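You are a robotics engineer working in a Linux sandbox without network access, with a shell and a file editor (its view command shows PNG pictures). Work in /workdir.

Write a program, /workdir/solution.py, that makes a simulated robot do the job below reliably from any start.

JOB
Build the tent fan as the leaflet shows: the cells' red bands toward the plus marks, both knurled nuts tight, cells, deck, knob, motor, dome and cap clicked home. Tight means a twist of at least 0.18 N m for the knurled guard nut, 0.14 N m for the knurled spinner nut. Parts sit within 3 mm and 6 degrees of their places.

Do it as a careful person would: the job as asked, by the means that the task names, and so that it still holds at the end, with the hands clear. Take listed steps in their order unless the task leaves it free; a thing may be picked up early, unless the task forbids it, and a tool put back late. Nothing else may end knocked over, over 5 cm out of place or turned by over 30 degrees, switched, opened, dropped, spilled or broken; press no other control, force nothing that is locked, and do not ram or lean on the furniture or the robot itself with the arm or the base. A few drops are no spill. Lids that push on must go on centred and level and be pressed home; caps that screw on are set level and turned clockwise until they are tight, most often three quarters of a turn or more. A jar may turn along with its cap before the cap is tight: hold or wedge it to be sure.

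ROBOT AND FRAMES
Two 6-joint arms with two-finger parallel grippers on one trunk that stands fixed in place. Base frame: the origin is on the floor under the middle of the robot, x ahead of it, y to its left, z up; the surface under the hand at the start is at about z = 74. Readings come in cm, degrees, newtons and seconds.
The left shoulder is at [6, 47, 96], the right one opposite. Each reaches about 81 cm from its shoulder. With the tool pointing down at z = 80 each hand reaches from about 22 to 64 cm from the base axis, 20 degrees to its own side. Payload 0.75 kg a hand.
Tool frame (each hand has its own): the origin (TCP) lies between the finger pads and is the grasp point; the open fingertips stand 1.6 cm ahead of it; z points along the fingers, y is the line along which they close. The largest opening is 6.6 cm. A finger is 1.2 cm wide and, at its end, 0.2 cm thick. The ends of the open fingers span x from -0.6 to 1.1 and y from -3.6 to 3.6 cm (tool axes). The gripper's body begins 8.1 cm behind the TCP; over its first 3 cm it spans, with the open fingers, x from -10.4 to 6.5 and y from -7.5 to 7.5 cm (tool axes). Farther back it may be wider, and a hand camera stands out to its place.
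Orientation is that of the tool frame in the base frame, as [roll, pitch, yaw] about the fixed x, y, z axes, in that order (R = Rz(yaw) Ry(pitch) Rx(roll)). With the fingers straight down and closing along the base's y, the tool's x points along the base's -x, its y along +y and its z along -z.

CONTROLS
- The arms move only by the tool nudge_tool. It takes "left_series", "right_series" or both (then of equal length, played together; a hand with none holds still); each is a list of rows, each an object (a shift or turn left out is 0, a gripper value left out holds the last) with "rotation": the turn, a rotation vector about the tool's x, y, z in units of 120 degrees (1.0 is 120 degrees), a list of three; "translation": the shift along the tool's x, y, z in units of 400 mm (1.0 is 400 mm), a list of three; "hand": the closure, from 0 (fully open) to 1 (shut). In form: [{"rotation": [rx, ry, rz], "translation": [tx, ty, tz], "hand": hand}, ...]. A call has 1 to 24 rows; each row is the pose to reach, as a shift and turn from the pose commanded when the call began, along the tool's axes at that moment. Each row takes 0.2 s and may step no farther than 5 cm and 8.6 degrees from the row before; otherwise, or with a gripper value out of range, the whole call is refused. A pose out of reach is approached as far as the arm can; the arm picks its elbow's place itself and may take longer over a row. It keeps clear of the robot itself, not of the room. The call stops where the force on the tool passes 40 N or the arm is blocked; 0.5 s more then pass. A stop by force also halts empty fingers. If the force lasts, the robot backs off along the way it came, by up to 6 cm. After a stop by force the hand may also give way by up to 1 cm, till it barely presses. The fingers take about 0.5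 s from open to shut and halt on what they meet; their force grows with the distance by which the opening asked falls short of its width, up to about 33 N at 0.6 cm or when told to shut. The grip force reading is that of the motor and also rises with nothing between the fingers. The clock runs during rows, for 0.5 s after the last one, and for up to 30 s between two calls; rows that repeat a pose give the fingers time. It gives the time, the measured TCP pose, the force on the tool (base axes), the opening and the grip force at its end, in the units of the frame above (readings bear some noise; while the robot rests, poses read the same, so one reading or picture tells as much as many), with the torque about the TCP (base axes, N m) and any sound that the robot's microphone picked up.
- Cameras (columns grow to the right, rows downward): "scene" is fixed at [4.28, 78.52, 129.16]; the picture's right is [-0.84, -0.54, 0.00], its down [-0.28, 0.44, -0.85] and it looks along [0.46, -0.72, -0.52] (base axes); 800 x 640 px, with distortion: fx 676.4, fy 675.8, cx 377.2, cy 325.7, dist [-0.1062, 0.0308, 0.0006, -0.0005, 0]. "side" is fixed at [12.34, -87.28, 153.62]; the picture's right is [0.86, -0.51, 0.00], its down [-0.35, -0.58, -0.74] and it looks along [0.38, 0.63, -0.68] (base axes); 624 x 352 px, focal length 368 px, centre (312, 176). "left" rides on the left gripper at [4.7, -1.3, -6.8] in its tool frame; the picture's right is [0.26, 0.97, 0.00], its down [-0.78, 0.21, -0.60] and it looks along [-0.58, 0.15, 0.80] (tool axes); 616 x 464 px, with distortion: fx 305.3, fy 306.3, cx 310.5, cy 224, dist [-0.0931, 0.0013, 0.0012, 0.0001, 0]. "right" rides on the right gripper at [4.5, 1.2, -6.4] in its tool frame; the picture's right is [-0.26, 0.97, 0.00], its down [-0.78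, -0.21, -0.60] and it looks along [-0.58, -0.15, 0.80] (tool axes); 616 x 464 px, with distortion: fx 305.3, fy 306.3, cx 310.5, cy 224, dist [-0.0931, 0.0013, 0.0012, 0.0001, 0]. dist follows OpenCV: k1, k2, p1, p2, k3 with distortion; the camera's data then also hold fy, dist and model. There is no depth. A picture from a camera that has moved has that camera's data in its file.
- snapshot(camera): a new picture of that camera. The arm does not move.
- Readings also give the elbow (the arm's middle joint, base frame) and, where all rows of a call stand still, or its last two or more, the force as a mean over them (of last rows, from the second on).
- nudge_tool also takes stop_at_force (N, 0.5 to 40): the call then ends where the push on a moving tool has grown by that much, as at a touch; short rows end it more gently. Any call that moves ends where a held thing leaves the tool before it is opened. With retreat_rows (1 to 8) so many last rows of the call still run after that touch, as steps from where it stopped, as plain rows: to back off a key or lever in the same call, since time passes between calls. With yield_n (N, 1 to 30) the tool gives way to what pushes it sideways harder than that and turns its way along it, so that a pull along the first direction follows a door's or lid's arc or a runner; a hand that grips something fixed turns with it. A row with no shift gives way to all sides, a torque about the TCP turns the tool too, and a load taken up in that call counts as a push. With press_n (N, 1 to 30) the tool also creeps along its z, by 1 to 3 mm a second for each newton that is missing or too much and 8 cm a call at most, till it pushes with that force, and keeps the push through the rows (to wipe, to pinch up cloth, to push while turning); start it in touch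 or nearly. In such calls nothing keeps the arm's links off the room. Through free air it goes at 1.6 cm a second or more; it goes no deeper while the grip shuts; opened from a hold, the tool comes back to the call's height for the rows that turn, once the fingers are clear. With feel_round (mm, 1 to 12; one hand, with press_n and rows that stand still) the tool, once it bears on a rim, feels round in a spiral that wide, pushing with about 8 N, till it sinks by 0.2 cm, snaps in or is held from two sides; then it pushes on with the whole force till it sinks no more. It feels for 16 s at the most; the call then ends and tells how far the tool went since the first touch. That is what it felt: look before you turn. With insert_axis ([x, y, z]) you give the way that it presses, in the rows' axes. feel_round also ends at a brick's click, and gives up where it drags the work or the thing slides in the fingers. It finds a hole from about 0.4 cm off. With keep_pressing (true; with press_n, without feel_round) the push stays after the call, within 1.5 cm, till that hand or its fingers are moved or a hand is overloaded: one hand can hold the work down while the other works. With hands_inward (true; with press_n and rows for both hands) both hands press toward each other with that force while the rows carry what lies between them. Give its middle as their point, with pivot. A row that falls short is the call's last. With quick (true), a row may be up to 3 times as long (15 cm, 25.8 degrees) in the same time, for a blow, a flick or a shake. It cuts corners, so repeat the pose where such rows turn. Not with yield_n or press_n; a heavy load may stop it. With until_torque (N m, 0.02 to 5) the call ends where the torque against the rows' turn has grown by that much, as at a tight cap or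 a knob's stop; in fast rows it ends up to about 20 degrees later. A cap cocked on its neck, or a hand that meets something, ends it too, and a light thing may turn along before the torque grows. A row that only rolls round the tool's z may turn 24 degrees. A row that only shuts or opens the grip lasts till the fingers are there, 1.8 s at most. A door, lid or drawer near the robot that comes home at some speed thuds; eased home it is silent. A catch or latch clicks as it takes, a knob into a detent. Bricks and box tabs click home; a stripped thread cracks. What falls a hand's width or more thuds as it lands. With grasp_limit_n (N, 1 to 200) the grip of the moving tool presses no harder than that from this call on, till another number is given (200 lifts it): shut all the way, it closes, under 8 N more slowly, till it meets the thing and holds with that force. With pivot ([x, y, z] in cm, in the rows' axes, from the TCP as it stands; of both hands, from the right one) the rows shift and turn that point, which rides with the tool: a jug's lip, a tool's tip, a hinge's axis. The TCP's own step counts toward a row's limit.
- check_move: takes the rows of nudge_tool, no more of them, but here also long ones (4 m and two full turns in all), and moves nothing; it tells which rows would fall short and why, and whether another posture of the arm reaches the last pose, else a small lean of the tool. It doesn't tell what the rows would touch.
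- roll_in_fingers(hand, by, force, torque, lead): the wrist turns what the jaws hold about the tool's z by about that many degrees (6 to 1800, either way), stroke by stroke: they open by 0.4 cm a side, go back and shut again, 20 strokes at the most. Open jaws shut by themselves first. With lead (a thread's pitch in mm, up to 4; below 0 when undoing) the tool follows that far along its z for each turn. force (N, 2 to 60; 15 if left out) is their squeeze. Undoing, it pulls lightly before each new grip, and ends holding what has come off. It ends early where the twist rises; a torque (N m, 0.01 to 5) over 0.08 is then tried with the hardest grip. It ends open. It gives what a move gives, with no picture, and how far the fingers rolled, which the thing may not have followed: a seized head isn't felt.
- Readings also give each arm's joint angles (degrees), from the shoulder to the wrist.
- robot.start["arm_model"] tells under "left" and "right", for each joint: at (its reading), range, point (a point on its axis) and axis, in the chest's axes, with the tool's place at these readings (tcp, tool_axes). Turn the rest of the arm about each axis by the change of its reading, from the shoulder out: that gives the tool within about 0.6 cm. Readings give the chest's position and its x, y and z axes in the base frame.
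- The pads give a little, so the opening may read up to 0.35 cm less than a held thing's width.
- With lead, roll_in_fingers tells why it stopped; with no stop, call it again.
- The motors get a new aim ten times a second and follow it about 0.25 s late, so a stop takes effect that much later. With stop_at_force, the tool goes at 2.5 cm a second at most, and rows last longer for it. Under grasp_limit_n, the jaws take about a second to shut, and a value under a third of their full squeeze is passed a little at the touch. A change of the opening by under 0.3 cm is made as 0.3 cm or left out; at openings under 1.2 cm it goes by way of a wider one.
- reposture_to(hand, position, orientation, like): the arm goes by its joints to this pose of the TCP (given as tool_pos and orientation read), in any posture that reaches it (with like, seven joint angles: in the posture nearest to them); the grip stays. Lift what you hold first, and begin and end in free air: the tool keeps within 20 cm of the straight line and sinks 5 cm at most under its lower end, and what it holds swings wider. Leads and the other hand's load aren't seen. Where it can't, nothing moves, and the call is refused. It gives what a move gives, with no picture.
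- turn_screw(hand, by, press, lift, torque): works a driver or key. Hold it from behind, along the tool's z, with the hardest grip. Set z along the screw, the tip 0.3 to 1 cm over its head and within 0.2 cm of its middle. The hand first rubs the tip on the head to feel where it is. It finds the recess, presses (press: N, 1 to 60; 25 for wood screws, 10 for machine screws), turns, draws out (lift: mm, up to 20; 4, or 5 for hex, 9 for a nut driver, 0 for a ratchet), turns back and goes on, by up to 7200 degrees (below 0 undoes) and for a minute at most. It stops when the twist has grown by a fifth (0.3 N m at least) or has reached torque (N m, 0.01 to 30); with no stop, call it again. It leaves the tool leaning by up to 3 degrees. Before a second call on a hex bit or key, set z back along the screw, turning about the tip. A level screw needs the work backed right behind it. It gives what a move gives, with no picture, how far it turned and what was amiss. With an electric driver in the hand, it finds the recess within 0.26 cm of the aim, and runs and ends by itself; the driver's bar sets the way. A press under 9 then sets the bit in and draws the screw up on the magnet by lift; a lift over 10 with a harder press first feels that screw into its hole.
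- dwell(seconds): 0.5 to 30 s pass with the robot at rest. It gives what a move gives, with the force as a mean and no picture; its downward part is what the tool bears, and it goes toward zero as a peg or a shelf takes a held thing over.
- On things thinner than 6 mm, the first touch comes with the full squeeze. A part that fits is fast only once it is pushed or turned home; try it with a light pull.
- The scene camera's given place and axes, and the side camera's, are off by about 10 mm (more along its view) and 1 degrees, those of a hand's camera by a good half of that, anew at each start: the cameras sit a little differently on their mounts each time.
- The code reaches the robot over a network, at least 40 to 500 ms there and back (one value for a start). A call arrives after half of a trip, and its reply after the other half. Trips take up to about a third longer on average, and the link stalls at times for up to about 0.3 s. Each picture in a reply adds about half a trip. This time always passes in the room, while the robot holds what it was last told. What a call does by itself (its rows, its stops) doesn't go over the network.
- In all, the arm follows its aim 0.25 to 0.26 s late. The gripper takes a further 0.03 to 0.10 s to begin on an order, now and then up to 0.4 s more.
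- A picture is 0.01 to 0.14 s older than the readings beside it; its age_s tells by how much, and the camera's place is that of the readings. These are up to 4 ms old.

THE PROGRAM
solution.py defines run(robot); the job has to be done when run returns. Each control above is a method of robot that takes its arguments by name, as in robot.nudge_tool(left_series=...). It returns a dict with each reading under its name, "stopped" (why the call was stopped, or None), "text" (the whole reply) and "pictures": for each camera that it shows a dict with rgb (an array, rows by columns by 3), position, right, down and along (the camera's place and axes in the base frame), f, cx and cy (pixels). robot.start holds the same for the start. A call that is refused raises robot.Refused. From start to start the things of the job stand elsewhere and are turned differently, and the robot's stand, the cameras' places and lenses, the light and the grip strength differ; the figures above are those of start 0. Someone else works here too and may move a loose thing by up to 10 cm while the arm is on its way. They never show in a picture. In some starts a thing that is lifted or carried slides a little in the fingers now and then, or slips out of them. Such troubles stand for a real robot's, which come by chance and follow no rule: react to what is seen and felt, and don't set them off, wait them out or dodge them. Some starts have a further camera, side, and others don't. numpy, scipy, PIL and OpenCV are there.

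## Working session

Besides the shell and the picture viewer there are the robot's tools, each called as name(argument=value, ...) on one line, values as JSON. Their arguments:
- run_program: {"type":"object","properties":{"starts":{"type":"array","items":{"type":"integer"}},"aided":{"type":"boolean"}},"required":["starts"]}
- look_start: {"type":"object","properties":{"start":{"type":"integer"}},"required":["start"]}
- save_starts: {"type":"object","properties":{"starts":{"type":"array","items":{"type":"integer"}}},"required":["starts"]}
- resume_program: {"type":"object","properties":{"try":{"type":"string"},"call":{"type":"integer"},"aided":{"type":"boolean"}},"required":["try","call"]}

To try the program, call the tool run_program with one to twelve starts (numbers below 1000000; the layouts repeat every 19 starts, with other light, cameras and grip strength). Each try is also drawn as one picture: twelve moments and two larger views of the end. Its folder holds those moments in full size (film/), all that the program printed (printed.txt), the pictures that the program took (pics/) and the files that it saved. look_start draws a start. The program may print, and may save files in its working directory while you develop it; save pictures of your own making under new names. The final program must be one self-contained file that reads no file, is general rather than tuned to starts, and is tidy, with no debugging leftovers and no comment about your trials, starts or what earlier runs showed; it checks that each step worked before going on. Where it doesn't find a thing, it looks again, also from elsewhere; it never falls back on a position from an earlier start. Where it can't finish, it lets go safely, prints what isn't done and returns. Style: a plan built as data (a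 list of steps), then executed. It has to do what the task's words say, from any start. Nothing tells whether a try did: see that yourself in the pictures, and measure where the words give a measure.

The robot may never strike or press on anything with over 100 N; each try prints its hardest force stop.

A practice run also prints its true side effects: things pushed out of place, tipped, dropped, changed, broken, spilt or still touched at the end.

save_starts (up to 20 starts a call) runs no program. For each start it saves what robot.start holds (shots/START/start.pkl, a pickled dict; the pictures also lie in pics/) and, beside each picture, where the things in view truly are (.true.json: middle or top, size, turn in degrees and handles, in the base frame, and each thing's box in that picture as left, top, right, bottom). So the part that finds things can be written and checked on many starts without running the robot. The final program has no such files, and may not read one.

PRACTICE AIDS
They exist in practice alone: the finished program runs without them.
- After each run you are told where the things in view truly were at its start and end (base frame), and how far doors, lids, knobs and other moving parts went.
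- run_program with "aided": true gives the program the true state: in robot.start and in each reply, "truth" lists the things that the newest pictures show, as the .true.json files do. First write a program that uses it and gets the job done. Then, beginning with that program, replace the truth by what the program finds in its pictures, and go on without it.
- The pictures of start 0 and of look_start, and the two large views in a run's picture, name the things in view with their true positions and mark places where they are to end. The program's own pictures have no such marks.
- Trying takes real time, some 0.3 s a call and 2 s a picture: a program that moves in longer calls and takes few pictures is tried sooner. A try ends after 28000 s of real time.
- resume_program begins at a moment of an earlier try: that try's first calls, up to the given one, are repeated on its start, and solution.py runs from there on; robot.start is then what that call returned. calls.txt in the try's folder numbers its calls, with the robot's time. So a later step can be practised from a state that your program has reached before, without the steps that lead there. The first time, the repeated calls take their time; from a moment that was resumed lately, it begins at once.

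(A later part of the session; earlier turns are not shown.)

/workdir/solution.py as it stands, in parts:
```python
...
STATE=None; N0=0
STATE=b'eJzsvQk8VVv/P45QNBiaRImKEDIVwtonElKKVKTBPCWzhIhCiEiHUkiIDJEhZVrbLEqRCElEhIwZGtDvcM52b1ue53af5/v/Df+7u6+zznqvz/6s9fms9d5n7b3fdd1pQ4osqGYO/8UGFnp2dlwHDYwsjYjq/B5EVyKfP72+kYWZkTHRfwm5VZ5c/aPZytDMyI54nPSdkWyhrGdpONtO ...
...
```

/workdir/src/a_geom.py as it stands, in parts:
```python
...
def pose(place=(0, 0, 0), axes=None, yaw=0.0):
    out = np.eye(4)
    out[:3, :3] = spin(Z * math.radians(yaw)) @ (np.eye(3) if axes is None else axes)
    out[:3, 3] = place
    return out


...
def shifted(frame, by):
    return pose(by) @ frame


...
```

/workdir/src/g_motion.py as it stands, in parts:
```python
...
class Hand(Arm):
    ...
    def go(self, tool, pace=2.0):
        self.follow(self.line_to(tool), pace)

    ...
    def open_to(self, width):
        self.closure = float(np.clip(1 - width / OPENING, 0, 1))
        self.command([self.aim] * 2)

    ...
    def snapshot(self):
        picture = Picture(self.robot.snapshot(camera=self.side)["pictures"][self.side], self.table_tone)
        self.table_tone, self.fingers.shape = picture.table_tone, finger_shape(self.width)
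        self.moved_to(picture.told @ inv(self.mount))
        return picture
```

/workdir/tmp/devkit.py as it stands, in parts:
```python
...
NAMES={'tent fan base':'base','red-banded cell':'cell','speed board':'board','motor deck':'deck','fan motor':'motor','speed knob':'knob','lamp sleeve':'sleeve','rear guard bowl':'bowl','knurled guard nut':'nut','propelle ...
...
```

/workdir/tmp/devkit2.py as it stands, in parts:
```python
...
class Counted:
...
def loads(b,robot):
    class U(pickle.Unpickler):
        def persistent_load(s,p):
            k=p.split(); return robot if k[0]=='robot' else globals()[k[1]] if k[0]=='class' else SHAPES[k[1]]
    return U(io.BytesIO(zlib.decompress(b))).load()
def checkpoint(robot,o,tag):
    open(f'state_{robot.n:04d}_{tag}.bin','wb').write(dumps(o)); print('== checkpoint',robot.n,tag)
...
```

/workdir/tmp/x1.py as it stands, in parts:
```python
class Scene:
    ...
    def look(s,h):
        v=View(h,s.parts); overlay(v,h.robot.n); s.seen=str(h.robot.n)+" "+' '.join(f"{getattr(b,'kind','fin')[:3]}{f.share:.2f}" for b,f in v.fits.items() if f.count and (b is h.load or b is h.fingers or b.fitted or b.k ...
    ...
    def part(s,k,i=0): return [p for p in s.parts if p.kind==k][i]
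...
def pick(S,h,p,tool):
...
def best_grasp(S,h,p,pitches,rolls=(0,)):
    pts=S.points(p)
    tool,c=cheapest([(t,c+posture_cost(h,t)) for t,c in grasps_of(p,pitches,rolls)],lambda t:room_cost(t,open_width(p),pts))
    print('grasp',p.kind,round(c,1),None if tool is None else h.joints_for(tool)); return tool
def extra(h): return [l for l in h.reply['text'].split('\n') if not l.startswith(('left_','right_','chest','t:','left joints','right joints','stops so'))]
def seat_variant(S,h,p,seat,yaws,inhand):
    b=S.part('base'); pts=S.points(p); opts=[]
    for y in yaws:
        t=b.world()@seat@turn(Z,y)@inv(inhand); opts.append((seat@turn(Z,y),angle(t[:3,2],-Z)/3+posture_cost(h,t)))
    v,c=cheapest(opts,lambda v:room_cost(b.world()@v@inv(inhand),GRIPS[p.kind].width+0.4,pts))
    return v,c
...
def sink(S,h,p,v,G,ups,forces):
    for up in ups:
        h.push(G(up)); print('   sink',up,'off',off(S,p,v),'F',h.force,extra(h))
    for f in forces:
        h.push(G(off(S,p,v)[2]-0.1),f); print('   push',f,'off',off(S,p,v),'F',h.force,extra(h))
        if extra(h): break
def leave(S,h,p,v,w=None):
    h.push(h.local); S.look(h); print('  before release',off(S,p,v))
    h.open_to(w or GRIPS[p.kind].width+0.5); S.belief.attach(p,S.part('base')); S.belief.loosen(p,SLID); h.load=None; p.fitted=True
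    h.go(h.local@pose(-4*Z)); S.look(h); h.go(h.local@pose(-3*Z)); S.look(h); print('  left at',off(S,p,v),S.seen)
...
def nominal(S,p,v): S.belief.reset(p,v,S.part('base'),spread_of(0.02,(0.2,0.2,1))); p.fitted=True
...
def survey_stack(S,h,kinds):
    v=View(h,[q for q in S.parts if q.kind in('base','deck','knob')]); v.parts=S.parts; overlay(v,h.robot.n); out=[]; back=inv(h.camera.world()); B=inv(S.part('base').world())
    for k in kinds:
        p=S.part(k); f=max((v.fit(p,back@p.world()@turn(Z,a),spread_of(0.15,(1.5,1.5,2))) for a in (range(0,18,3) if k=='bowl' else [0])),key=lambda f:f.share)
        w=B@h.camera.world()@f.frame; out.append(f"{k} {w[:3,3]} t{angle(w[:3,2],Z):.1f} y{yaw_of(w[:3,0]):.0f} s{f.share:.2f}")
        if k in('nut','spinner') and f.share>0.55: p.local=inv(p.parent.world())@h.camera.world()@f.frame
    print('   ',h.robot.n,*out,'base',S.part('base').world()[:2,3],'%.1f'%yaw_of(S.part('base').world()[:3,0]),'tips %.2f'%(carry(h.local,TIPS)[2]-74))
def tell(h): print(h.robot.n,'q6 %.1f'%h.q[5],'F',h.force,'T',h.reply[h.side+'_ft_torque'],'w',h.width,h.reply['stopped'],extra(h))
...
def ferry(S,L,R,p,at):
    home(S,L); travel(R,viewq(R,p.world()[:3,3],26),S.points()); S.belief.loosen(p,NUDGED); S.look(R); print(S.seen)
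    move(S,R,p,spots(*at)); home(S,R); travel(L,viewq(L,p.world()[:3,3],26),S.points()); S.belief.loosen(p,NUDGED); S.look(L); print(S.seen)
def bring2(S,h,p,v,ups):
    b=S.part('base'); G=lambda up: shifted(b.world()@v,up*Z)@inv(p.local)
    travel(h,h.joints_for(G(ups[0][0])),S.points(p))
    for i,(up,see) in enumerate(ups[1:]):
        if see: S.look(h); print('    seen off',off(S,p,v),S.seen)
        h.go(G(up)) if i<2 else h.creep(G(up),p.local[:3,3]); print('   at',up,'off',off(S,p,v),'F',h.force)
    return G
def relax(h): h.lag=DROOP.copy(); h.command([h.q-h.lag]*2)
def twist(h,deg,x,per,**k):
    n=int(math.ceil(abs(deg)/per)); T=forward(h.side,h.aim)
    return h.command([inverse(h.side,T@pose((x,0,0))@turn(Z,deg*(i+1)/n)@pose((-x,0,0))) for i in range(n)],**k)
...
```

```bash
cd /workdir && cat src/h_sight.py src/i_room.py src/j_grasps.py; cat tmp/x1.py tmp/x1b.py
```

```text
# ---------------------------------------------------------------- following the parts in pictures

GOOD_FIT = 0.55
NUDGED = spread_of((0.3, 0.3, 0.01), (0.05, 0.05, 3.0))
SLID = spread_of(0.2, 3.0)


class Part(Body):
    """A part that lies on the table (no parent), is in a hand, or sits in the base."""

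    def __init__(self, kind):
        super().__init__(np.eye(4), None, SHAPES[kind])
        self.kind, self.known, self.fitted = kind, False, False

    def carrier(self):
        """The part that this one moves with."""
        return self.parent if self.fitted and self.parent else self


def evidence(fit, spread):
    """Log likelihood of a fit, for a body known within this spread."""
    mixing = np.eye(6) + fit.stiffness @ spread
    return 0.5 * (fit.pull @ spread @ np.linalg.solve(mixing, fit.pull) - np.linalg.slogdet(mixing)[1])


class View:
    """One picture of a hand's camera; the fingers and the known parts in it correct the belief."""

    def __init__(self, hand, parts):
        self.hand, self.belief, self.parts = hand, hand.belief, parts
        self.picture, self.fits = hand.snapshot(), {}
        self.track(hand.fingers)
        for part in sorted(parts, key=lambda part: (part is not hand.load, -part.shape.radius)):
            if part.known and self.in_field(part):
                self.track(part)

    def in_field(self, part):
        middle = carry(inv(self.hand.camera.world()) @ part.world(), part.shape.middle)
        return middle[2] > 3 and norm(middle) < 55 and angle(middle, Z) < 60 and self.picture.inside(
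            self.picture.project(middle), -0.5 * part.shape.radius * self.picture.focal[0] / middle[2])

    def others(self, body):
        back = inv(self.hand.camera.world())
        bodies = [self.hand.fingers] + [part for part in self.parts if part.known]
        return [(other.shape, back @ other.world()) for other in bodies if other is not body]

    def fit(self, body, frame, spread):
        return fit_edges(self.picture, self.others(body), body.shape, frame, spread, self.hand.camera.world()[2, :3])

    def track(self, body, leeway=1.0):
        """Fits a body; if the picture says that it has been moved, its old place is given up."""
        frame, slopes = self.belief.relative(body, self.hand.camera)
        still = moved = slopes @ self.belief.spread @ slopes.T + MODEL_NOISE
        if body is not self.hand.fingers:
            carrier = body.carrier()
            shift = self.belief.in_own_axes(carrier, leeway ** 2 * (SLID if carrier.parent else NUDGED))
            moved = still + slopes[:, carrier.slot] @ shift @ slopes[:, carrier.slot].T
        fit = self.fits[body] = self.fit(body, frame, moved)
        if fit.share > GOOD_FIT:
            if evidence(fit, moved) > evidence(fit, still) + 6:
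                self.belief.spread[carrier.slot, carrier.slot] += shift
            self.belief.fuse(slopes, MODEL_NOISE, fit.stiffness, fit.pull)
        return fit.share > GOOD_FIT

    def shows(self, part):
        return part in self.fits and self.fits[part].share > GOOD_FIT


# ---------------------------------------------------------------- room for the hand

FINGER = dict(z=(-8.1, -5.0, -3.7, 1.55), front=(2.0, 2.8, 1.95, 0.9), back=(-3.2, -2.35, -2.0, -0.25),
              inner=(1.0, 0.85, 0.55, 0.0), outer=(3.2, 2.6, 2.45, 0.2))
HAND_BOXES = np.array([[(-7.5, -7.5, -22.0), (6.0, 7.5, -8.1)], [(-10.4, -3.5, -16.0), (0.0, 3.5, -9.8)],
                       [(2.5, -3.8, -11.0), (6.6, 3.8, -5.8)]])
HAND_CORNERS = np.array([(x, y, z) for box in HAND_BOXES for x in box[:, 0] for y in box[:, 1] for z in box[:, 2]])


def box_distance(points, low, high):
    beyond = np.maximum(low - points, points - high)
    return norm(np.maximum(beyond, 0), axis=1) + np.minimum(beyond.max(1), 0)


def finger_distance(points, width):
    x, side, z = points[:, 0], np.abs(points[:, 1]) - width / 2, points[:, 2]
    front, back, inner, outer = (np.interp(z, FINGER["z"], FINGER[key]) for key in ("front", "back", "inner", "outer"))
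    return np.maximum.reduce([x - front, back - x, 0.9 * (side - outer), inner - side, z - TIPS[2]])


def hand_room(tool, width, points):
    """The least distance of the hand from these points and of its body from the table; the body's counts less."""
    local = carry(inv(tool), points)
    local = local[(np.abs(local + 8 * Z) < 18).all(1)]
    body = min([box_distance(local, *box).min(initial=9) for box in HAND_BOXES]
               + [carry(tool, HAND_CORNERS)[:, 2].min() - TABLE])
    return min(finger_distance(local, width).min(initial=9), body - 0.5)


def part_room(shape, frame, points):
    """The least distance of a part's bounding box, or cylinder if it is round, from these points."""
    local, low, high = carry(inv(frame), points), shape.points.min(0), shape.points.max(0)
    across = norm(shape.points[:, :2], axis=1).max()
    round_distance = np.maximum(norm(local[:, :2], axis=1) - across, np.maximum(low[2] - local[:, 2], local[:, 2] - high[2]))
    return np.maximum(box_distance(local, low, high), round_distance).min(initial=9)


def raised(hand, tool, height):
    """Joint angles for the tool so much higher, drawn in toward the shoulder as far as need be."""
    tool = shifted(tool, Z * height)
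    inward = unit((shoulder(hand.side) - tool[:3, 3]) * (1, 1, 0))
    for distance in np.arange(0, 25, 0.5):
        q = hand.joints_for(shifted(tool, inward * distance))
        if q[2] > JOINT_RANGE[2, 0] + 8:
            break
    return q


def travel(hand, goal, points, margin=1.5):
    """Goes to these joint angles, rising on the way no higher than is needed to pass over everything."""
    load = hand.load

    def room(q):
        tool = hand.tool_at(q)
        least = min(hand_room(tool, hand.width, points), carry(tool, TIPS)[2] - TABLE)
        if load:
            frame = tool @ load.local
            least = min(least, part_room(load.shape, frame, points), carry(frame, load.shape.points)[:, 2].min() - TABLE)
        return least

    needed, best = min(margin, room(hand.q) - 0.05, room(goal) - 0.05), None
    for height in (0, 2, 4, 7, 10, 14, 18, 23):
        level = min(hand.local[2, 3], hand.tool_at(goal)[2, 3]) + height
        stops = [raised(hand, tool, level - tool[2, 3]) for tool in (hand.local, hand.tool_at(goal))
                 if tool[2, 3] < level - 0.5] + [goal]
        path = [q for a, b in zip([hand.q] + stops, stops) for q in between(hand.side, a, b, 2.5)]
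        if all(reachable(q, -3) for q in stops):
            level_part = [q for q in path if hand.tool_at(q)[2, 3] > level - 1.0]
            short = max(needed - min(map(room, path)), (margin if height else 0) - min(map(room, level_part), default=0))
            if best is None or short < best[0] - 0.1:
                best = short, stops
            if short <= 0:
                break
    if best is None or best[0] > margin:
        raise Trouble(f"the {hand.side} arm finds no free way")
    hand.follow(best[1], 3.0 if load else 4.5)


# ---------------------------------------------------------------- choosing grasps

# width and force: between the fingers; height: of the fingertips on the upright part; middle: where on
# its axis a lying part is taken; places: x, y and the yaw at which the fingers close along y.
Grip = namedtuple("Grip", "width force height middle places")
ACROSS = [(0, 0, yaw) for yaw in range(0, 180, 15)]
WALLS = [(*carry(turn(Z, yaw), (along, -6.345, 0))[:2], yaw) for yaw in (0, 90, 270) for along in (-4.4, -2.2, 0, 2.2, 4.4)]
RIM = [(*carry(turn(Z, yaw), (0, -7.4, 0))[:2], yaw) for yaw in range(0, 360, 15)]
GRIPS = dict(
    base=Grip(0.31, 200, 1.6, None, WALLS), cell=Grip(1.8, 25, 0.0, 0.0, ACROSS),
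    board=Grip(1.34, 25, 0.3, None, [(-1.02, 0, 0)]), deck=Grip(4.8, 200, 0.95, None, ACROSS),
    knob=Grip(2.2, 25, 0.25, 0.7, ACROSS), motor=Grip(3.3, 200, 1.4, 2.1, ACROSS),
    sleeve=Grip(5.74, 15, 1.2, 1.4, ACROSS), bowl=Grip(0.31, 200, 2.3, None, RIM),
    nut=Grip(4.14, 25, 0.2, 0.6, ACROSS), propeller=Grip(3.0, 25, 1.45, None, ACROSS),
    spinner=Grip(2.56, 25, 0.2, 0.7, ACROSS), dome=Grip(4.8, 200, 3.35, None, ACROSS),
    cap=Grip(4.2, 25, 0.72, 0.95, ACROSS))
MARGIN = 0.55


def lying(frame):
    return abs(frame[2, 2]) < 0.5


def open_width(part):
    return min(GRIPS[part.kind].width + 2 * MARGIN, OPENING)


def grasps_of(part, pitches, rolls=(0,)):
    """Poses of the tool for taking a part where it is, each with a cost for its lean and its lever."""
    grip, frame = GRIPS[part.kind], part.world()
    if lying(frame):
        middle = carry(frame, Z * grip.middle)
        holds = [(pose(middle, DOWN, yaw_of(frame[:3, 2]) + flip) @ turn(X, roll) @ pose(0.45 * Z), abs(roll) / 5)
                 for flip in (0, 180) for roll in rolls]
    else:
        holds = [(frame @ pose((x, y, grip.height), DOWN, yaw + flip), math.hypot(x, y) / 1.5)
                 for x, y, yaw in grip.places for flip in (0, 180)]
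    return [(hold @ pose(-0.55 * abs(math.sin(math.radians(pitch))) * Z) @ turn(Y, pitch) @ pose(-TIPS),
             cost + abs(pitch) / 10) for hold, cost in holds for pitch in pitches]


def posture_cost(hand, tool):
    """How awkward a pose is for the arm."""
    q = hand.joints_for(tool)
    if not reachable(q, 2):
        return math.inf
    return max(45 - q[2], 0) / 10 + max(30 - q[4], 0) / 10 + (q[3] / 70) ** 2 + (q[5] / 120) ** 2


def room_cost(tool, width, points):
    """How near the hand comes to other things at a pose and as it backs off from there."""
    room = min(hand_room(tool @ pose(-back * Z), width, points) for back in (0, 1.5, 4))
    tips = carry(tool, [TIPS + (x, y * (width / 2 + 0.2), 0) for x in (-0.5, 0.5) for y in (-1, 1)])
    return math.inf if room < 0.05 or tips[:, 2].min() < TABLE + 0.05 else 8 * max(0.8 - room, 0)


def cheapest(options, extra_cost):
    """The option with the least sum of its own cost and the extra one; options are (thing, cost)."""
    best = None, math.inf
    for thing, cost in sorted(options, key=lambda option: option[1]):
        if cost >= best[1]:
            break
        cost += extra_cost(thing)
        if cost < best[1]:
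            best = thing, cost
    return best
class Scene:
    def __init__(s,robot):
        s.belief=Belief(); s.hands={h:Hand(robot,s.belief,h) for h in SIDE}; s.parts=[]
        for t in THINGS:
            n=NAMES[t['name']]; p=s.belief.add(Part(n),np.zeros((6,6))); s.belief.reset(p,truepose(n,t),None,spread_of((0.1,0.1,0.02),(0.05,0.05,1))); p.known=True; s.parts.append(p)
    def look(s,h):
        v=View(h,s.parts); overlay(v,h.robot.n); s.seen=str(h.robot.n)+" "+' '.join(f"{getattr(b,'kind','fin')[:3]}{f.share:.2f}" for b,f in v.fits.items() if f.count and (b is h.load or b is h.fingers or b.fitted or b.kind=='base' or f.share<0.6)); return v
    def points(s,*skip): return np.concatenate([carry(p.world(),p.shape.cloud) for p in s.parts if p.known and p not in skip])
    def part(s,k,i=0): return [p for p in s.parts if p.kind==k][i]
def viewq(hand,target,dist):
    best=None; M=hand.mount; line=M[:3,:3]@unit((0,-0.2,1)); az=yaw_of(target-shoulder(hand.side))
    for out in (-15,0,15,25,35):
        for side in (-24,-12,0,12,24):
            for roll in range(-165,166,15):
                R=about_z(az)@about_y(-out)@spin(X*math.radians(side))@about_z(roll)@DOWN
                q=hand.joints_for(pose(target-R@(line*dist+M[:3,3]),R))
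                if not reachable(q,5): continue
                c=max(angle(R@line,-Z),8)+0.05*np.abs(q-hand.q).sum()
                if best is None or c<best[0]: best=(c,q)
    return best[1]
def report(hand,goal,tag):
    print('  ',tag,'err',(hand.local[:3,3]-goal[:3,3]),'q',hand.q-hand.joints_for(goal),'F',hand.force,'w',hand.width)
def home(S,h): travel(h,inverse(h.side,pose((30,-47*SIDE[h.side],98),DOWN)),S.points())
def pick(S,h,p,tool):
    g=inv(p.world())@tool; h.open_to(open_width(p))
    travel(h,h.joints_for(tool@pose(-6*Z)),S.points())
    for back,see in ((2.5,1),(1,1),(0.3,0),(0,0)):
        if see: S.look(h)
        goal=p.world()@g@pose(-back*Z); h.go(goal)
    S.look(h); h.shut(GRIPS[p.kind].force); print('  width',h.width)
    S.belief.attach(p,h); S.belief.loosen(p,SLID); h.load=p; S.look(h)
    h.go(shifted(h.local,3*Z)); S.look(h); print('  inhand',deg6(pose_step(g@p.local)),S.seen)
    return g
def put(S,h,p,frame):
    travel(h,h.joints_for(shifted(frame,3*Z)@inv(p.local)),S.points(p))
    for up,see in ((1.2,1),(0.4,1),(0.0,0),(-0.1,0)):
        if see: S.look(h)
        goal=shifted(frame,up*Z)@inv(p.local); h.go(goal)
    S.look(h); h.open_to(open_width(p)); S.belief.attach(p,None); S.belief.loosen(p,SLID); h.load=None
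    h.go(h.local@pose(-5*Z)); S.look(h); print('placed',deg6(pose_step(inv(frame)@p.local)))
def best_grasp(S,h,p,pitches,rolls=(0,)):
    pts=S.points(p)
    tool,c=cheapest([(t,c+posture_cost(h,t)) for t,c in grasps_of(p,pitches,rolls)],lambda t:room_cost(t,open_width(p),pts))
    print('grasp',p.kind,round(c,1),None if tool is None else h.joints_for(tool)); return tool
def extra(h): return [l for l in h.reply['text'].split('\n') if not l.startswith(('left_','right_','chest','t:','left joints','right joints','stops so'))]
def seat_variant(S,h,p,seat,yaws,inhand):
    b=S.part('base'); pts=S.points(p); opts=[]
    for y in yaws:
        t=b.world()@seat@turn(Z,y)@inv(inhand); opts.append((seat@turn(Z,y),angle(t[:3,2],-Z)/3+posture_cost(h,t)))
    v,c=cheapest(opts,lambda v:room_cost(b.world()@v@inv(inhand),GRIPS[p.kind].width+0.4,pts))
    return v,c
def off(S,p,v):
    f=inv(S.part('base').world())@p.world(); return np.concatenate([f[:3,3]-v[:3,3],np.degrees(spin_vector(f[:3,:3]@v[:3,:3].T))])
def bring(S,h,p,v,ups):
    b=S.part('base'); G=lambda up: shifted(b.world()@v,up*Z)@inv(p.local)
    travel(h,h.joints_for(G(ups[0][0])),S.points(p))
    for up,see in ups[1:]:
        if see: S.look(h); print('    seen off',off(S,p,v),S.seen)
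        h.go(G(up)); print('   at',up,'off',off(S,p,v),'F',h.force)
    return G
def sink(S,h,p,v,G,ups,forces):
    for up in ups:
        h.push(G(up)); print('   sink',up,'off',off(S,p,v),'F',h.force,extra(h))
    for f in forces:
        h.push(G(off(S,p,v)[2]-0.1),f); print('   push',f,'off',off(S,p,v),'F',h.force,extra(h))
        if extra(h): break
def leave(S,h,p,v,w=None):
    h.push(h.local); S.look(h); print('  before release',off(S,p,v))
    h.open_to(w or GRIPS[p.kind].width+0.5); S.belief.attach(p,S.part('base')); S.belief.loosen(p,SLID); h.load=None; p.fitted=True
    h.go(h.local@pose(-4*Z)); S.look(h); h.go(h.local@pose(-3*Z)); S.look(h); print('  left at',off(S,p,v),S.seen)
def move(S,h,p,frames,pitches=range(-40,41,10)):
    pts=S.points(p); W=open_width(p); pick_={}
    def extra_(t):
        c=room_cost(t,W,pts)
        if c==math.inf: return c
        g=inv(p.world())@t; f,c2=cheapest([(f,posture_cost(h,f@g)) for f in frames],lambda f:room_cost(f@g,W,pts)); pick_[id(t)]=f; return c+c2
    t,c=cheapest([(t,c+posture_cost(h,t)) for t,c in grasps_of(p,pitches)],extra_); print('move',p.kind,c,h.joints_for(t))
    pick(S,h,p,t); put(S,h,p,pick_[id(t)])
def spots(x,y): return [pose((x,y,74),yaw=a) for a in range(0,360,15)]
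def stand_up(S,h,p,places):
    pts=S.points(p); W=open_width(p); pick_={}
    def eased(f,g):
        d=(f@g)[:3,2]; over=min(max(angle(d,-Z)-47,0),12)
        if not over: return f,0
        side=unit(d*(1,1,0)); edge=f[:3,3]+1.3*side
        return pose(edge)@turn(np.cross(Z,side),over)@pose(-edge)@f,over/4
    def extra_(t):
        g=inv(p.world())@t
        if angle(g[:3,2],-Z)>66: return math.inf
        c=room_cost(t,W,pts)
        if c==math.inf: return c
        f,c2=cheapest([(f,c+posture_cost(h,f@g)) for f,c in (eased(f,g) for f in places)],lambda f:room_cost(f@g,W,pts)); pick_[id(t)]=f; return c+c2
    t,c=cheapest([(t,c+posture_cost(h,t)) for t,c in grasps_of(p,(-50,-45,-40,-35,35,40,45,50),(-15,0,15))],extra_); print('stand',c,h.joints_for(t),angle(t[:3,2],-Z),pick_[id(t)])
    return t,pick_[id(t)]
def nominal(S,p,v): S.belief.reset(p,v,S.part('base'),spread_of(0.02,(0.2,0.2,1))); p.fitted=True
def snapyaw(S,p,z,period=None):
    y=yaw_of((inv(S.part('base').world())@p.world())[:3,0]); return pose((0,0,z),yaw=y if not period else period*round(y/period))
def roll(h,deg,**k):
    n=int(abs(deg)/k.pop('per',20))+1
    r=h.call('nudge_tool',**{h.side+'_series':[dict(rotation=[0,0,deg*(i+1)/n/120],translation=[0,0,0],hand=h.closure) for i in range(n)]},**k)
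    h.aim=h.aim+SIDE[h.side]*deg*np.eye(6)[5]
    if r['stopped']: h.aim=h.q-h.lag
    return r
def survey_stack(S,h,kinds):
    v=View(h,[q for q in S.parts if q.kind in('base','deck','knob')]); v.parts=S.parts; overlay(v,h.robot.n); out=[]; back=inv(h.camera.world()); B=inv(S.part('base').world())
    for k in kinds:
        p=S.part(k); f=max((v.fit(p,back@p.world()@turn(Z,a),spread_of(0.15,(1.5,1.5,2))) for a in (range(0,18,3) if k=='bowl' else [0])),key=lambda f:f.share)
        w=B@h.camera.world()@f.frame; out.append(f"{k} {w[:3,3]} t{angle(w[:3,2],Z):.1f} y{yaw_of(w[:3,0]):.0f} s{f.share:.2f}")
        if k in('nut','spinner') and f.share>0.55: p.local=inv(p.parent.world())@h.camera.world()@f.frame
    print('   ',h.robot.n,*out,'base',S.part('base').world()[:2,3],'%.1f'%yaw_of(S.part('base').world()[:3,0]),'tips %.2f'%(carry(h.local,TIPS)[2]-74))
def tell(h): print(h.robot.n,'q6 %.1f'%h.q[5],'F',h.force,'T',h.reply[h.side+'_ft_torque'],'w',h.width,h.reply['stopped'],extra(h))
def centre_on(S,h,z):
    goal=pose(carry(S.part('base').world(),(0,0,z+1.55)),DOWN,yaw_of(-h.local[:3,0]))
    h.go(shifted(goal,2*Z)); h.go(shifted(goal,1.0*Z)); S.look(h); goal=pose(carry(S.part('base').world(),(0,0,z+1.55)),DOWN,yaw_of(-h.local[:3,0]))
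    for up in (0.65,0.3,0): h.creep(shifted(goal,up*Z),1.55*Z)
    print('      off',deg6(pose_step(inv(goal)@h.local))); return goal
def ferry(S,L,R,p,at):
    home(S,L); travel(R,viewq(R,p.world()[:3,3],26),S.points()); S.belief.loosen(p,NUDGED); S.look(R); print(S.seen)
    move(S,R,p,spots(*at)); home(S,R); travel(L,viewq(L,p.world()[:3,3],26),S.points()); S.belief.loosen(p,NUDGED); S.look(L); print(S.seen)
def bring2(S,h,p,v,ups):
    b=S.part('base'); G=lambda up: shifted(b.world()@v,up*Z)@inv(p.local)
    travel(h,h.joints_for(G(ups[0][0])),S.points(p))
    for i,(up,see) in enumerate(ups[1:]):
        if see: S.look(h); print('    seen off',off(S,p,v),S.seen)
        h.go(G(up)) if i<2 else h.creep(G(up),p.local[:3,3]); print('   at',up,'off',off(S,p,v),'F',h.force)
    return G
def relax(h): h.lag=DROOP.copy(); h.command([h.q-h.lag]*2)
def twist(h,deg,x,per,**k):
    n=int(math.ceil(abs(deg)/per)); T=forward(h.side,h.aim)
    return h.command([inverse(h.side,T@pose((x,0,0))@turn(Z,deg*(i+1)/n)@pose((-x,0,0))) for i in range(n)],**k)
def centre_at(S,h,z,x):
    G=lambda: pose(carry(S.part('base').world(),(0,0,z)),DOWN,yaw_of(-h.local[:3,0]))@pose((-x,0,-1.55))
    h.go(shifted(G(),2*Z)); h.go(shifted(G(),1.0*Z)); S.look(h); goal=G(); print(S.seen)
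    for up in (0.65,0.3,0): h.creep(shifted(goal,up*Z),1.55*Z)
    print('      off',deg6(pose_step(inv(goal)@h.local))); return goal
def run(robot):
    robot=Counted(robot,N0); S=loads(base64.b64decode(STATE),robot); L,R=S.hands['left'],S.hands['right']
    b=S.part('base'); K=('propeller','spinner'); pr=S.part('propeller'); p=S.part('spinner'); pr.known=True
    nominal(S,pr,pose((0,0,8.47),yaw=-155)); nominal(S,p,pose((0,0,10.87))); roll(L,L.q[5]-20)
    goal=centre_at(S,L,11.25,0.3); L.shut(200); tell(L)
    for f in (10,16,22):
        L.push(goal,f); tell(L)
        if extra(L): break
    L.push(goal,10); tell(L); print(L.local[:3,3]-goal[:3,3]); checkpoint(robot,S,'pressing')
    for k in range(14):
        twist(L,2,0.3,2); print('q6 %.1f'%L.q[5],L.force,L.reply['left_ft_torque'][2],L.width,L.reply['left_grasp_force'],extra(L))
        if extra(L) or L.reply['left_ft_torque'][2]>0.5: break
    print(L.local[:3,3]-goal[:3,3]); L.push(goal); L.open_to(3.6); tell(L); L.go(shifted(L.local,3*Z)); survey_stack(S,L,K); checkpoint(robot,S,'tight')
```

```bash
cd /workdir && cat build.py tmp/devkit.py tmp/devkit2.py tmp/off.py tmp/ov.py tmp/lay.py py dev.py; cat tmp/cal.py | head -40
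```

```text
# usage: build.py letters experiment.py [layout or statefile]
import sys,base64
sys.path[:0]=['/workdir','/workdir/tmp']
from dev import *
from lay import things
s=source(sys.argv[1])+open('tmp/devkit.py').read()+open('tmp/devkit2.py').read()
s+='STATE=None; N0=0\n'
for a in sys.argv[3:]:
    if a.endswith('.bin'): s+=f"STATE={base64.b64encode(open(a,'rb').read())!r}; N0={int(os.path.basename(a).split('_')[1])}\n"
    else: s+=f"THINGS={things(int(a))!r}\n"
open('solution.py','w').write(s+open(sys.argv[2]).read())


# ---- dev only
import pickle, time
np.set_printoptions(precision=2, suppress=True, linewidth=170)
NAMES={'tent fan base':'base','red-banded cell':'cell','speed board':'board','motor deck':'deck','fan motor':'motor','speed knob':'knob','lamp sleeve':'sleeve','rear guard bowl':'bowl','knurled guard nut':'nut','propeller':'propeller','knurled spinner nut':'spinner','domed guard':'dome','hub cap':'cap'}
def truepose(n,t):
    c=t['centre']
    if n=='cell': return pose(c,yaw=t['yaw'])@turn(X,-90)
    if n=='motor': return pose((c[0],c[1],75.65),yaw=t['yaw'])@turn(Y,90)@pose((0,0,-4.15))
    return pose((c[0],c[1],74),yaw=t['yaw'])
def deg6(s): return s*[1,1,1,57.3,57.3,57.3]
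import io, base64, zlib
class Counted:
    def __init__(s,robot,n=0): s.robot=robot; s.start=robot.start; s.Refused=robot.Refused; s.n=n; s.truth=None
    def __getattr__(s,name):
        f=getattr(s.robot,name)
        def g(**k):
            s.n+=1; r=f(**k)
            if r.get('truth'): s.truth=r['truth']
            s.last=r
            return r
        return g
class _P(pickle.Pickler):
    def persistent_id(s,o):
        if isinstance(o,Counted): return 'robot'
        if isinstance(o,type) and globals().get(o.__name__) is o: return 'class '+o.__name__
        if isinstance(o,Shape):
            for k,v in SHAPES.items():
                if v is o: return 'shape '+k
def dumps(o):
    f=io.BytesIO(); _P(f,4).dump(o); return zlib.compress(f.getvalue())
def loads(b,robot):
    class U(pickle.Unpickler):
        def persistent_load(s,p):
            k=p.split(); return robot if k[0]=='robot' else globals()[k[1]] if k[0]=='class' else SHAPES[k[1]]
    return U(io.BytesIO(zlib.decompress(b))).load()
def checkpoint(robot,o,tag):
    open(f'state_{robot.n:04d}_{tag}.bin','wb').write(dumps(o)); print('== checkpoint',robot.n,tag)
def overlay(v,n):
    pic=v.picture; im=cv2.resize((255*(pic.rgb[:,:,::-1]/255)**0.7).astype(np.uint8),None,fx=2,fy=2,interpolation=cv2.INTER_CUBIC); cam=v.hand.camera.world()
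    for b,f in v.fits.items():
        fr=inv(cam)@b.world(); o=Outline(pic,[(b.shape,fr),*v.others(b)],0,cam[2,:3],3,spacing=4)
        if not o.count: continue
        for p,w in zip(o.pixels,o.pull(fr,1.0)[1]):
            cv2.circle(im,tuple(((p+0.5)*32-8).astype(int)),16,(0,255,0) if w>0.5 else (0,0,255),-1,cv2.LINE_AA,4)
    cv2.putText(im,str(n),(5,25),0,0.9,(0,255,255),2); cv2.imwrite(f'ov_{n:04d}.jpg',im,[cv2.IMWRITE_JPEG_QUALITY,88])
_overlay=overlay
def overlay(v,n):
    _overlay(v,n); back=inv(v.hand.camera.world()); pic=dict(v.picture.__dict__); pic['rgb']=cv2.imencode('.png',pic['rgb'].astype(np.uint8))[1]
    pickle.dump(dict(pic=pic,cam=v.hand.camera.world(),width=v.hand.width,tool=back@v.hand.local,parts=[(p.kind,back@p.world(),v.fits[p].share if p in v.fits else None) for p in v.parts if p.known]),open(f'view_{n:04d}.pkl','wb'))
from dev import *
use(globals()); exec(open('/workdir/tmp/devkit.py').read()); exec(open('/workdir/tmp/devkit2.py').read()); exec(open('/workdir/tmp/x1.py').read())
def state(f): return loads(open(f,'rb').read(),None)
def picof(run,n):
    F=sorted(glob.glob(f'/workdir/runs/{run}/pics/*left.png')); O=sorted(glob.glob(f'/workdir/runs/{run}/ov_*')); M={int(o[-8:-4]):f for o,f in zip(O[::-1],F[::-1])}
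    return Picture(loadpic(M[n]))
def viewof(f):
    d=pickle.load(open(f,'rb')); p=Picture.__new__(Picture); p.__dict__.update(d['pic']); p.rgb=cv2.imdecode(p.rgb,1).astype(np.float32); d['pic']=p; return d
def case(f,kind):
    d=viewof(f); me=[x for x in d['parts'] if x[0]==kind][0]
    return [d['pic'],[(finger_shape(d['width']),d['tool'])]+[(SHAPES[k],fr) for k,fr,_ in (x for x in d['parts'] if x is not me)],me[1],d['cam'][2,:3]]
def refine(make,x,cases,steps=(0.08,0.04,0.02),spread=spread_of(0.06,1.0),free=None):
    x=np.array(x,float)
    def score(x,keep=False):
        sh=make(x).done(); fits=[fit_edges(c[0],c[1],sh,c[2],spread,c[3]) for c in cases]
        if keep:
            for c,f in zip(cases,fits): c[2]=f.frame
            print(x,np.array([f.share for f in fits]),flush=True)
        return np.mean([f.share for f in fits])
    for st in steps:
        best=score(x,True); best=score(x)
        for i in free or range(len(x)):
            for sg in (1,-1):
                moved=False
                while True:
                    y=x.copy(); y[i]+=sg*st; s=score(y)
                    if s<=best+0.002: break
                    x,best,moved=y,s,True
                if moved: break
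    score(x,True); return x
# usage: ov.py run n1 n2 ... [-c x0 y0 x1 y1] [-w width] [-n cols]
import sys,glob,cv2,numpy as np
a=sys.argv[1:]; box=None; W=600; C=3
if '-c' in a: i=a.index('-c'); box=list(map(int,a[i+1:i+5])); a=a[:i]+a[i+5:]
if '-w' in a: i=a.index('-w'); W=int(a[i+1]); a=a[:i]+a[i+2:]
if '-n' in a: i=a.index('-n'); C=int(a[i+1]); a=a[:i]+a[i+2:]
d=glob.glob(f'/workdir/runs/{int(a[0]):03d}_*')[0] if a[0].isdigit() else a[0]; ims=[]
for n in a[1:]:
    im=cv2.imread(f'{d}/ov_{int(n):04d}.jpg')
    if box: im=im[box[1]:box[3],box[0]:box[2]].copy(); cv2.putText(im,n,(5,25),0,0.9,(0,255,255),2)
    ims.append(cv2.resize(im,(W,W*im.shape[0]//im.shape[1]),interpolation=cv2.INTER_AREA))
C=min(C,len(ims)); ims+=[0*ims[0]]*(-len(ims)%C)
cv2.imwrite('/workdir/tmp/m.png',np.vstack([np.hstack(ims[i:i+C]) for i in range(0,len(ims),C)]))
from dev import *
import math
SH={'tent fan base':'base','red-banded cell':'cell','speed board':'board','motor deck':'deck','fan motor':'motor','speed knob':'knob','lamp sleeve':'sleeve','rear guard bowl':'bowl','knurled guard nut':'nut','propeller':'prop','knurled spinner nut':'spin','domed guard':'dome','hub cap':'cap'}
def things(s):
    T={}
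    for f in glob.glob(f'/workdir/shots/{s}/pics/*.true.json'):
        for t in json.load(open(f))['things']: T[t['name'],tuple(t['centre'])]=t
    return sorted(T.values(),key=lambda t:list(SH).index(t['name']) if t['name'] in SH else 99)
if __name__=='__main__':
  ims=[]
  for s in range(19):
    im=np.full((420,220,3),255,np.uint8); P=lambda x,y:(int((x-10)*3),int((70-y)*3))
    for y in (47,-47):
        for r,c in ((60,(0,160,0)),(70,(0,0,200))): cv2.circle(im,P(6,y),r*3,c,1)
    row=[]
    for t in things(s):
        x,y,z=t['centre']; n=SH.get(t['name'],t['name']); dl,dr=math.hypot(x-6,y-47),math.hypot(x-6,y+47)
        if min(dl,dr)>58: row.append(f"{n}:{min(dl,dr):.0f}{'L' if dl<dr else 'R'}")
        sz=t['size'] if n!='motor' else (8.3,3.3)
        if n in('base','cell','board','deck','motor'): cv2.polylines(im,[cv2.boxPoints((P(x,y),(sz[0]*3,sz[1]*3),-t['yaw'])).astype(int)],True,(0,0,0))
        else: cv2.circle(im,P(x,y),int(sz[0]*1.5),(0,0,0))
        cv2.putText(im,n[:3] if n!='cell' else '',(P(x,y)[0]-9,P(x,y)[1]+3),0,0.33,(200,0,0))
    cv2.putText(im,str(s),(2,14),0,0.5,(0,0,0)); ims.append(im)
    print(s,len(things(s)),' '.join(row))
  mont(ims,7,260,'tmp/m.png')
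#!/bin/bash
OMP_NUM_THREADS=1 OPENBLAS_NUM_THREADS=1 PYTHONPATH=$PYTHONPATH:/workdir:/workdir/tmp exec python3 "$@"
import sys, os, pickle, glob, json, time
import numpy as np, cv2
sys.path.insert(0,'/workdir')
from mont import mont
np.set_printoptions(precision=2, suppress=True, linewidth=170)
def source(letters='abcdefghijklmn'):
    return ''.join(open(f).read() for f in sorted(glob.glob('/workdir/src/?_*.py')) if os.path.basename(f)[0] in letters)
def use(g,letters='abcdefghijklmn'):
    for f in sorted(glob.glob('/workdir/src/?_*.py')):
        if os.path.basename(f)[0] in letters: exec(compile(open(f).read(),f,'exec'),g)
def loadpic(f):
    if f.endswith('.pkl'):
        r=pickle.load(open(f,'rb')); return list(r['pictures'].values())[0]
    d=json.load(open(f[:-4]+'.json')); d['rgb']=cv2.imread(f)[:,:,::-1].copy(); return d
def draw(pic,outs,scale=2,box=None,gamma=0.75):
    im=cv2.resize((255*(pic.rgb[:,:,::-1]/255)**gamma).astype(np.uint8),None,fx=scale,fy=scale,interpolation=cv2.INTER_CUBIC)
    allp=[]
    for o,fr in outs:
        if not o.count: continue
        px=pic.project(o.points@fr[:3,:3].T+fr[:3,3]); r,w,_=o.pull(fr,0.8); allp.append(px)
        for p,ww in zip(px,w):
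            c=(0,255,0) if ww>0.5 else (0,0,255)
            cv2.circle(im,tuple(((p+0.5)*scale*16-8).astype(int)),14,c,-1,cv2.LINE_AA,4)
    if box and allp:
        P=np.concatenate(allp); c=(P.min(0)+P.max(0))/2*scale; h=int(((P.max(0)-P.min(0)).max()/2+box)*scale)
        im=cv2.getRectSubPix(im,(2*h,2*h),tuple(np.round(c)))
    return im
from dev import *
from lay import things,SH
use(globals(),'abcdef')
SH['propeller']='propeller'; SH['knurled spinner nut']='spinner'
def told(r,h): return pose(r[h+'_tool_pos'],Rotation.from_euler('xyz',r[h+'_orientation'],degrees=True).as_matrix())
def truepose(n,t):
    c=t['centre']
    if n=='cell': return pose(c,yaw=t['yaw'])@turn(X,-90)
    if n=='motor': return pose((c[0],c[1],75.65),yaw=t['yaw'])@turn(Y,90)@pose((0,0,-4.15))
    return pose((c[0],c[1],74),yaw=t['yaw'])
def snaps(s):
    for e in pickle.load(open(f'runs/007_start{s}/log.pkl','rb')):
        if e[0]=='snap':
            p=dict(e[3]); p['rgb']=cv2.imdecode(p['rgb'],1); yield e[1],e[2],p,e[4]
COL={}
def go(s,show=False):
    B=Belief(); arms={h:Arm(B,h) for h in SIDE}; parts=[]; M={}; ims=[]; Q={}
    for t in things(s):
        n=SH[t['name']]; b=B.add(Body(truepose(n,t),None,SHAPES[n]),np.zeros((6,6))); b.kind=n; b.true=b.local.copy()
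        B.loosen(b,spread_of((0.06,0.06,0.03) if n in('base','cell','deck','nut','cap','sleeve','bowl','knob') else (0.4,0.4,0.03),(0.1,0.1,1))); parts.append(b)
    out=[]
    for h,tag,p,r in snaps(s):
        pic=Picture(p); a=arms[h]
        if h not in M: M[h]=inv(told(r,h))@pic.told; a.camera.local=M[h].copy()
        a.moved_to(pic.told@inv(M[h])); a.fingers.shape=finger_shape(r[h+'_gripper_width'])
        order=[a.fingers]+sorted(parts,key=lambda b:-b.shape.radius); res=[]
        for b in order:
            cam=a.camera.world(); F,G=B.relative(b,a.camera)
            if b is not a.fingers and (F[2,3]<3 or not pic.inside(pic.project(F[:3,3]),-30) or angle(F[:3,3],Z)>56): continue
            oth=[(o.shape,inv(cam)@o.world()) for o in order if o is not b]
            f=fit_edges(pic,oth,b.shape,F,G@B.spread@G.T+MODEL_NOISE,cam[2,:3])
            if f.count: res.append(f"{getattr(b,'kind','fing')[:3]}{f.share:.2f}")
            if f.share>0.55: B.fuse(G,MODEL_NOISE,f.stiffness,f.pull)
        if show: print(h,tag,a.errors[12:15],np.degrees(a.errors[15:]),' '.join(res))
        cam=a.camera.world(); bodies=[(o.shape,inv(cam)@o.world()) for o in order]
        out.append((h,tag,pic,cam,bodies,[getattr(o,'kind','fing') for o in order]))
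        if tag!='fingers':
            px=np.mgrid[2:614:3,2:462:3].reshape(2,-1).T; d,pa,nr,ow=cast(pic.rays(px),bodies); key=(pa+100*(ow+1)).reshape(204,-1).astype(np.float32)
            ok=(cv2.erode(key,np.ones((3,3)))==cv2.dilate(key,np.ones((3,3)))).ravel()|np.isin(pa,[PAINT['red']])&(cv2.erode(key,np.ones((2,2)))==cv2.dilate(key,np.ones((2,2)))).ravel(); T=pic.tones(pic.rgb[px[:,1],px[:,0]])
            for k in np.unique(key.ravel()[ok&(ow>=0)]).astype(int):
```

```bash
cd /workdir && ls runs/031_start12 | head -30 && cat > tmp/x1b.py <<'EOF'
def truth(robot,h):
    r=robot.snapshot(camera=h.side); T={NAMES.get(t['name']):t for t in r['truth']}
    return ' '.join(f"{k[:3]} z{T[k]['centre'][2]} y{T[k].get('yaw')}" for k in ('base','motor','propeller','spinner','nut') if k in T)
def run(robot):
    robot=Counted(robot,N0); S=loads(base64.b64decode(STATE),robot); L,R=S.hands['left'],S.hands['right']
    r=robot.snapshot(camera='left'); print([t for t in r['truth'] if 'spinner' in t['name']])
    print(truth(robot,L))
    for k in range(15):
        twist(L,4,0.3,2); print('q6 %.1f'%L.q[5],L.force,L.reply['left_ft_torque'][2],L.width,extra(L),truth(robot,L))
        if extra(L) or L.reply['left_ft_torque'][2]>0.6: break
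    L.open_to(3.6); tell(L); relax(L); L.go(shifted(L.local,3*Z)); print(truth(robot,L)); checkpoint(robot,S,'tight')
EOF
cat tmp/x1.py tmp/x1b.py > tmp/x.py && ./py build.py abcdefghij tmp/x.py runs/031_start12/state_0845_pressing.bin
```

```text
calls.txt
film
film.png
ov_0838.jpg
ov_0864.jpg
pics
printed.txt
solution.py
state_0845_pressing.bin
state_0864_tight.bin
view_0838.pkl
view_0864.pkl
```

resume_program(try="031_start12", call=845, aided=true)

```text
start 12: the program ran to its end; ended at 1013 s after 28 calls; force stops 0; side effects: none; picture: runs/032_start12/film.png
truly, at the start (base frame, cm): tent fan base middle [41.9, -2.1, 75.5], turned -8.0 degrees; speed board middle [27.6, 18.7, 75.6], turned 25.0 degrees; lamp sleeve middle [31.7, 44.8, 75.4], turned -116.0 degrees; rear guard bowl middle [63.4, 43.5, 75.9], turned 95.0 degrees; propeller middle [44.6, -26.0, 75.2], turned 155.0 degrees; red-banded cell middle [27.5, 32.3, 74.9], turned -159.0 degrees; red-banded cell middle [30.6, 9.3, 74.9], turned -69.0 degrees; red-banded cell middle [41.1, 24.6, 74.9], turned -31.0 degrees; red-banded cell middle [38.9, 10.3, 74.9], turned 61.0 degrees; motor deck middle [55.8, 14.0, 74.9], turned 1.0 degrees; speed knob middle [52.3, 2.4, 74.7], turned 171.0 degrees; fan motor middle [53.6, 27.2, 75.6], turned -31.0 degrees; knurled guard nut middle [56.5, -6.5, 74.6], turned 51.0 degrees; knurled spinner nut middle [32.5, -28.1, 74.8], turned -92.0 degrees; domed guard middle [45.6, -47.0, 76.1], turned 147.0 degrees; hub cap middle [60.3, -18.8, 74.7], turned -172.0 degrees
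truly, at the end (base frame, cm): tent fan base middle [45.7, 39.3, 75.5], turned 19.0 degrees; lamp sleeve middle [45.6, 39.3, 78.8], turned -84.0 degrees; rear guard bowl middle [45.6, 39.3, 82.3], turned 17.0 degrees; propeller middle [45.8, 39.2, 83.5], turned -136.0 degrees; motor deck middle [45.7, 39.3, 77.5], turned 19.0 degrees; speed knob middle [51.2, 36.5, 78.2], turned -103.0 degrees; knurled guard nut middle [45.7, 39.3, 81.3], turned 86.0 degrees; knurled spinner nut middle [45.7, 39.3, 85.5], turned 117.0 degrees; domed guard middle [45.6, -47.0, 76.1], turned 147.0 degrees; hub cap middle [60.3, -18.8, 74.7], turned -172.0 degrees
[{'name': 'knurled spinner nut', 'centre': [45.7, 39.3, 85.5], 'size': [2.6, 2.5, 1.6], 'yaw': 132.0, 'tilt': 0, 'foot_top_z': [84.7, 86.3]}]
bas z75.5 y19.0 pro z83.5 y-135.0 spi z85.5 y132.0 nut z81.3 y87.0
q6 17.7 [-0.4  0.6 14. ] 0.19 2.49 [] bas z75.5 y19.0 pro z83.5 y-135.0 spi z85.5 y130.0 nut z81.3 y87.0
q6 13.9 [-0.3  0.7 13.6] 0.23 2.49 [] bas z75.5 y19.0 pro z83.5 y-135.0 spi z85.5 y126.0 nut z81.3 y87.0
q6 9.8 [ 0.1  0.7 12.3] 0.29 2.49 [] bas z75.5 y19.0 pro z83.5 y-135.0 spi z85.5 y122.0 nut z81.3 y87.0
q6 6.2 [-1.   0.1 14.4] 0.27 2.49 [] bas z75.5 y19.0 pro z83.5 y-135.0 spi z85.5 y119.0 nut z81.3 y87.0
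q6 2.7 [ 0.6  1.  10.9] 0.36 2.49 [] bas z75.5 y19.0 pro z83.5 y-135.0 spi z85.5 y118.0 nut z81.3 y87.0
q6 -1.5 [-0.7  0.4 11.2] 0.31 2.49 [] bas z75.5 y19.0 pro z83.5 y-135.0 spi z85.5 y118.0 nut z81.3 y87.0
q6 -5.8 [ 2.1 -1.  11.1] 0.24 2.46 [] bas z75.5 y19.0 pro z83.5 y-135.0 spi z85.5 y118.0 nut z81.3 y87.0
q6 -10.7 [1.9 0.5 9.6] 0.1 2.4 [] bas z75.5 y19.0 pro z83.5 y-135.0 spi z85.5 y119.0 nut z81.3 y87.0
q6 -13.5 [ 1.7 -1.  11.4] 0.31 2.4 [] bas z75.5 y19.0 pro z83.5 y-135.0 spi z85.5 y118.0 nut z81.3 y87.0
q6 -16.0 [ 0.2 -0.5 13.1] 0.52 2.37 [] bas z75.5 y19.0 pro z83.5 y-135.0 spi z85.5 y118.0 nut z81.3 y87.0
q6 -19.2 [ 0.   1.4 15. ] 0.66 2.4 ['heard: pop'] bas z75.5 y19.0 pro z83.5 y-136.0 spi z85.5 y117.0 nut z81.3 y85.0
870 q6 -23.4 F [ 0.1 -0.7  3.2] T [0.1, 0.15, -0.05] w 3.6 None ['heard: snap']
bas z75.5 y19.0 pro z83.5 y-136.0 spi z85.5 y117.0 nut z81.3 y86.0
== checkpoint 873 tight
```

```bash
cd /workdir && cat > tmp/x1b.py <<'EOF'
def run(robot):
    robot=Counted(robot,N0); S=loads(base64.b64decode(STATE),robot); L,R=S.hands['left'],S.hands['right']
    b=S.part('base'); p=S.part('dome')
    nominal(S,S.part('propeller'),pose((0,0,8.35),yaw=-155)); nominal(S,S.part('spinner'),pose((0,0,10.75)))
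    ferry(S,L,R,p,(36,3)); checkpoint(robot,S,'domehere')
    pick(S,L,p,best_grasp(S,L,p,(0,))); checkpoint(robot,S,'domeheld')
    v,c=seat_variant(S,L,p,pose((0,0,9.6)),range(0,360,10),p.local); print(c)
    G=bring2(S,L,p,v,((4.5,0),(3,1),(2,1),(1.5,1),(1.1,0)))
    checkpoint(robot,S,'domeover'); S.look(L)
    sink(S,L,p,v,G,(0.8,0.6,0.4,0.2,0.0,-0.2),(4,8,12,16,20,25)); S.look(L)
    leave(S,L,p,v,6.0); survey_stack(S,L,('bowl','dome')); checkpoint(robot,S,'dome')
EOF
cat tmp/x1.py tmp/x1b.py > tmp/x.py && ./py build.py abcdefghij tmp/x.py runs/032_start12/state_0873_tight.bin
```

```text
(no output)
```

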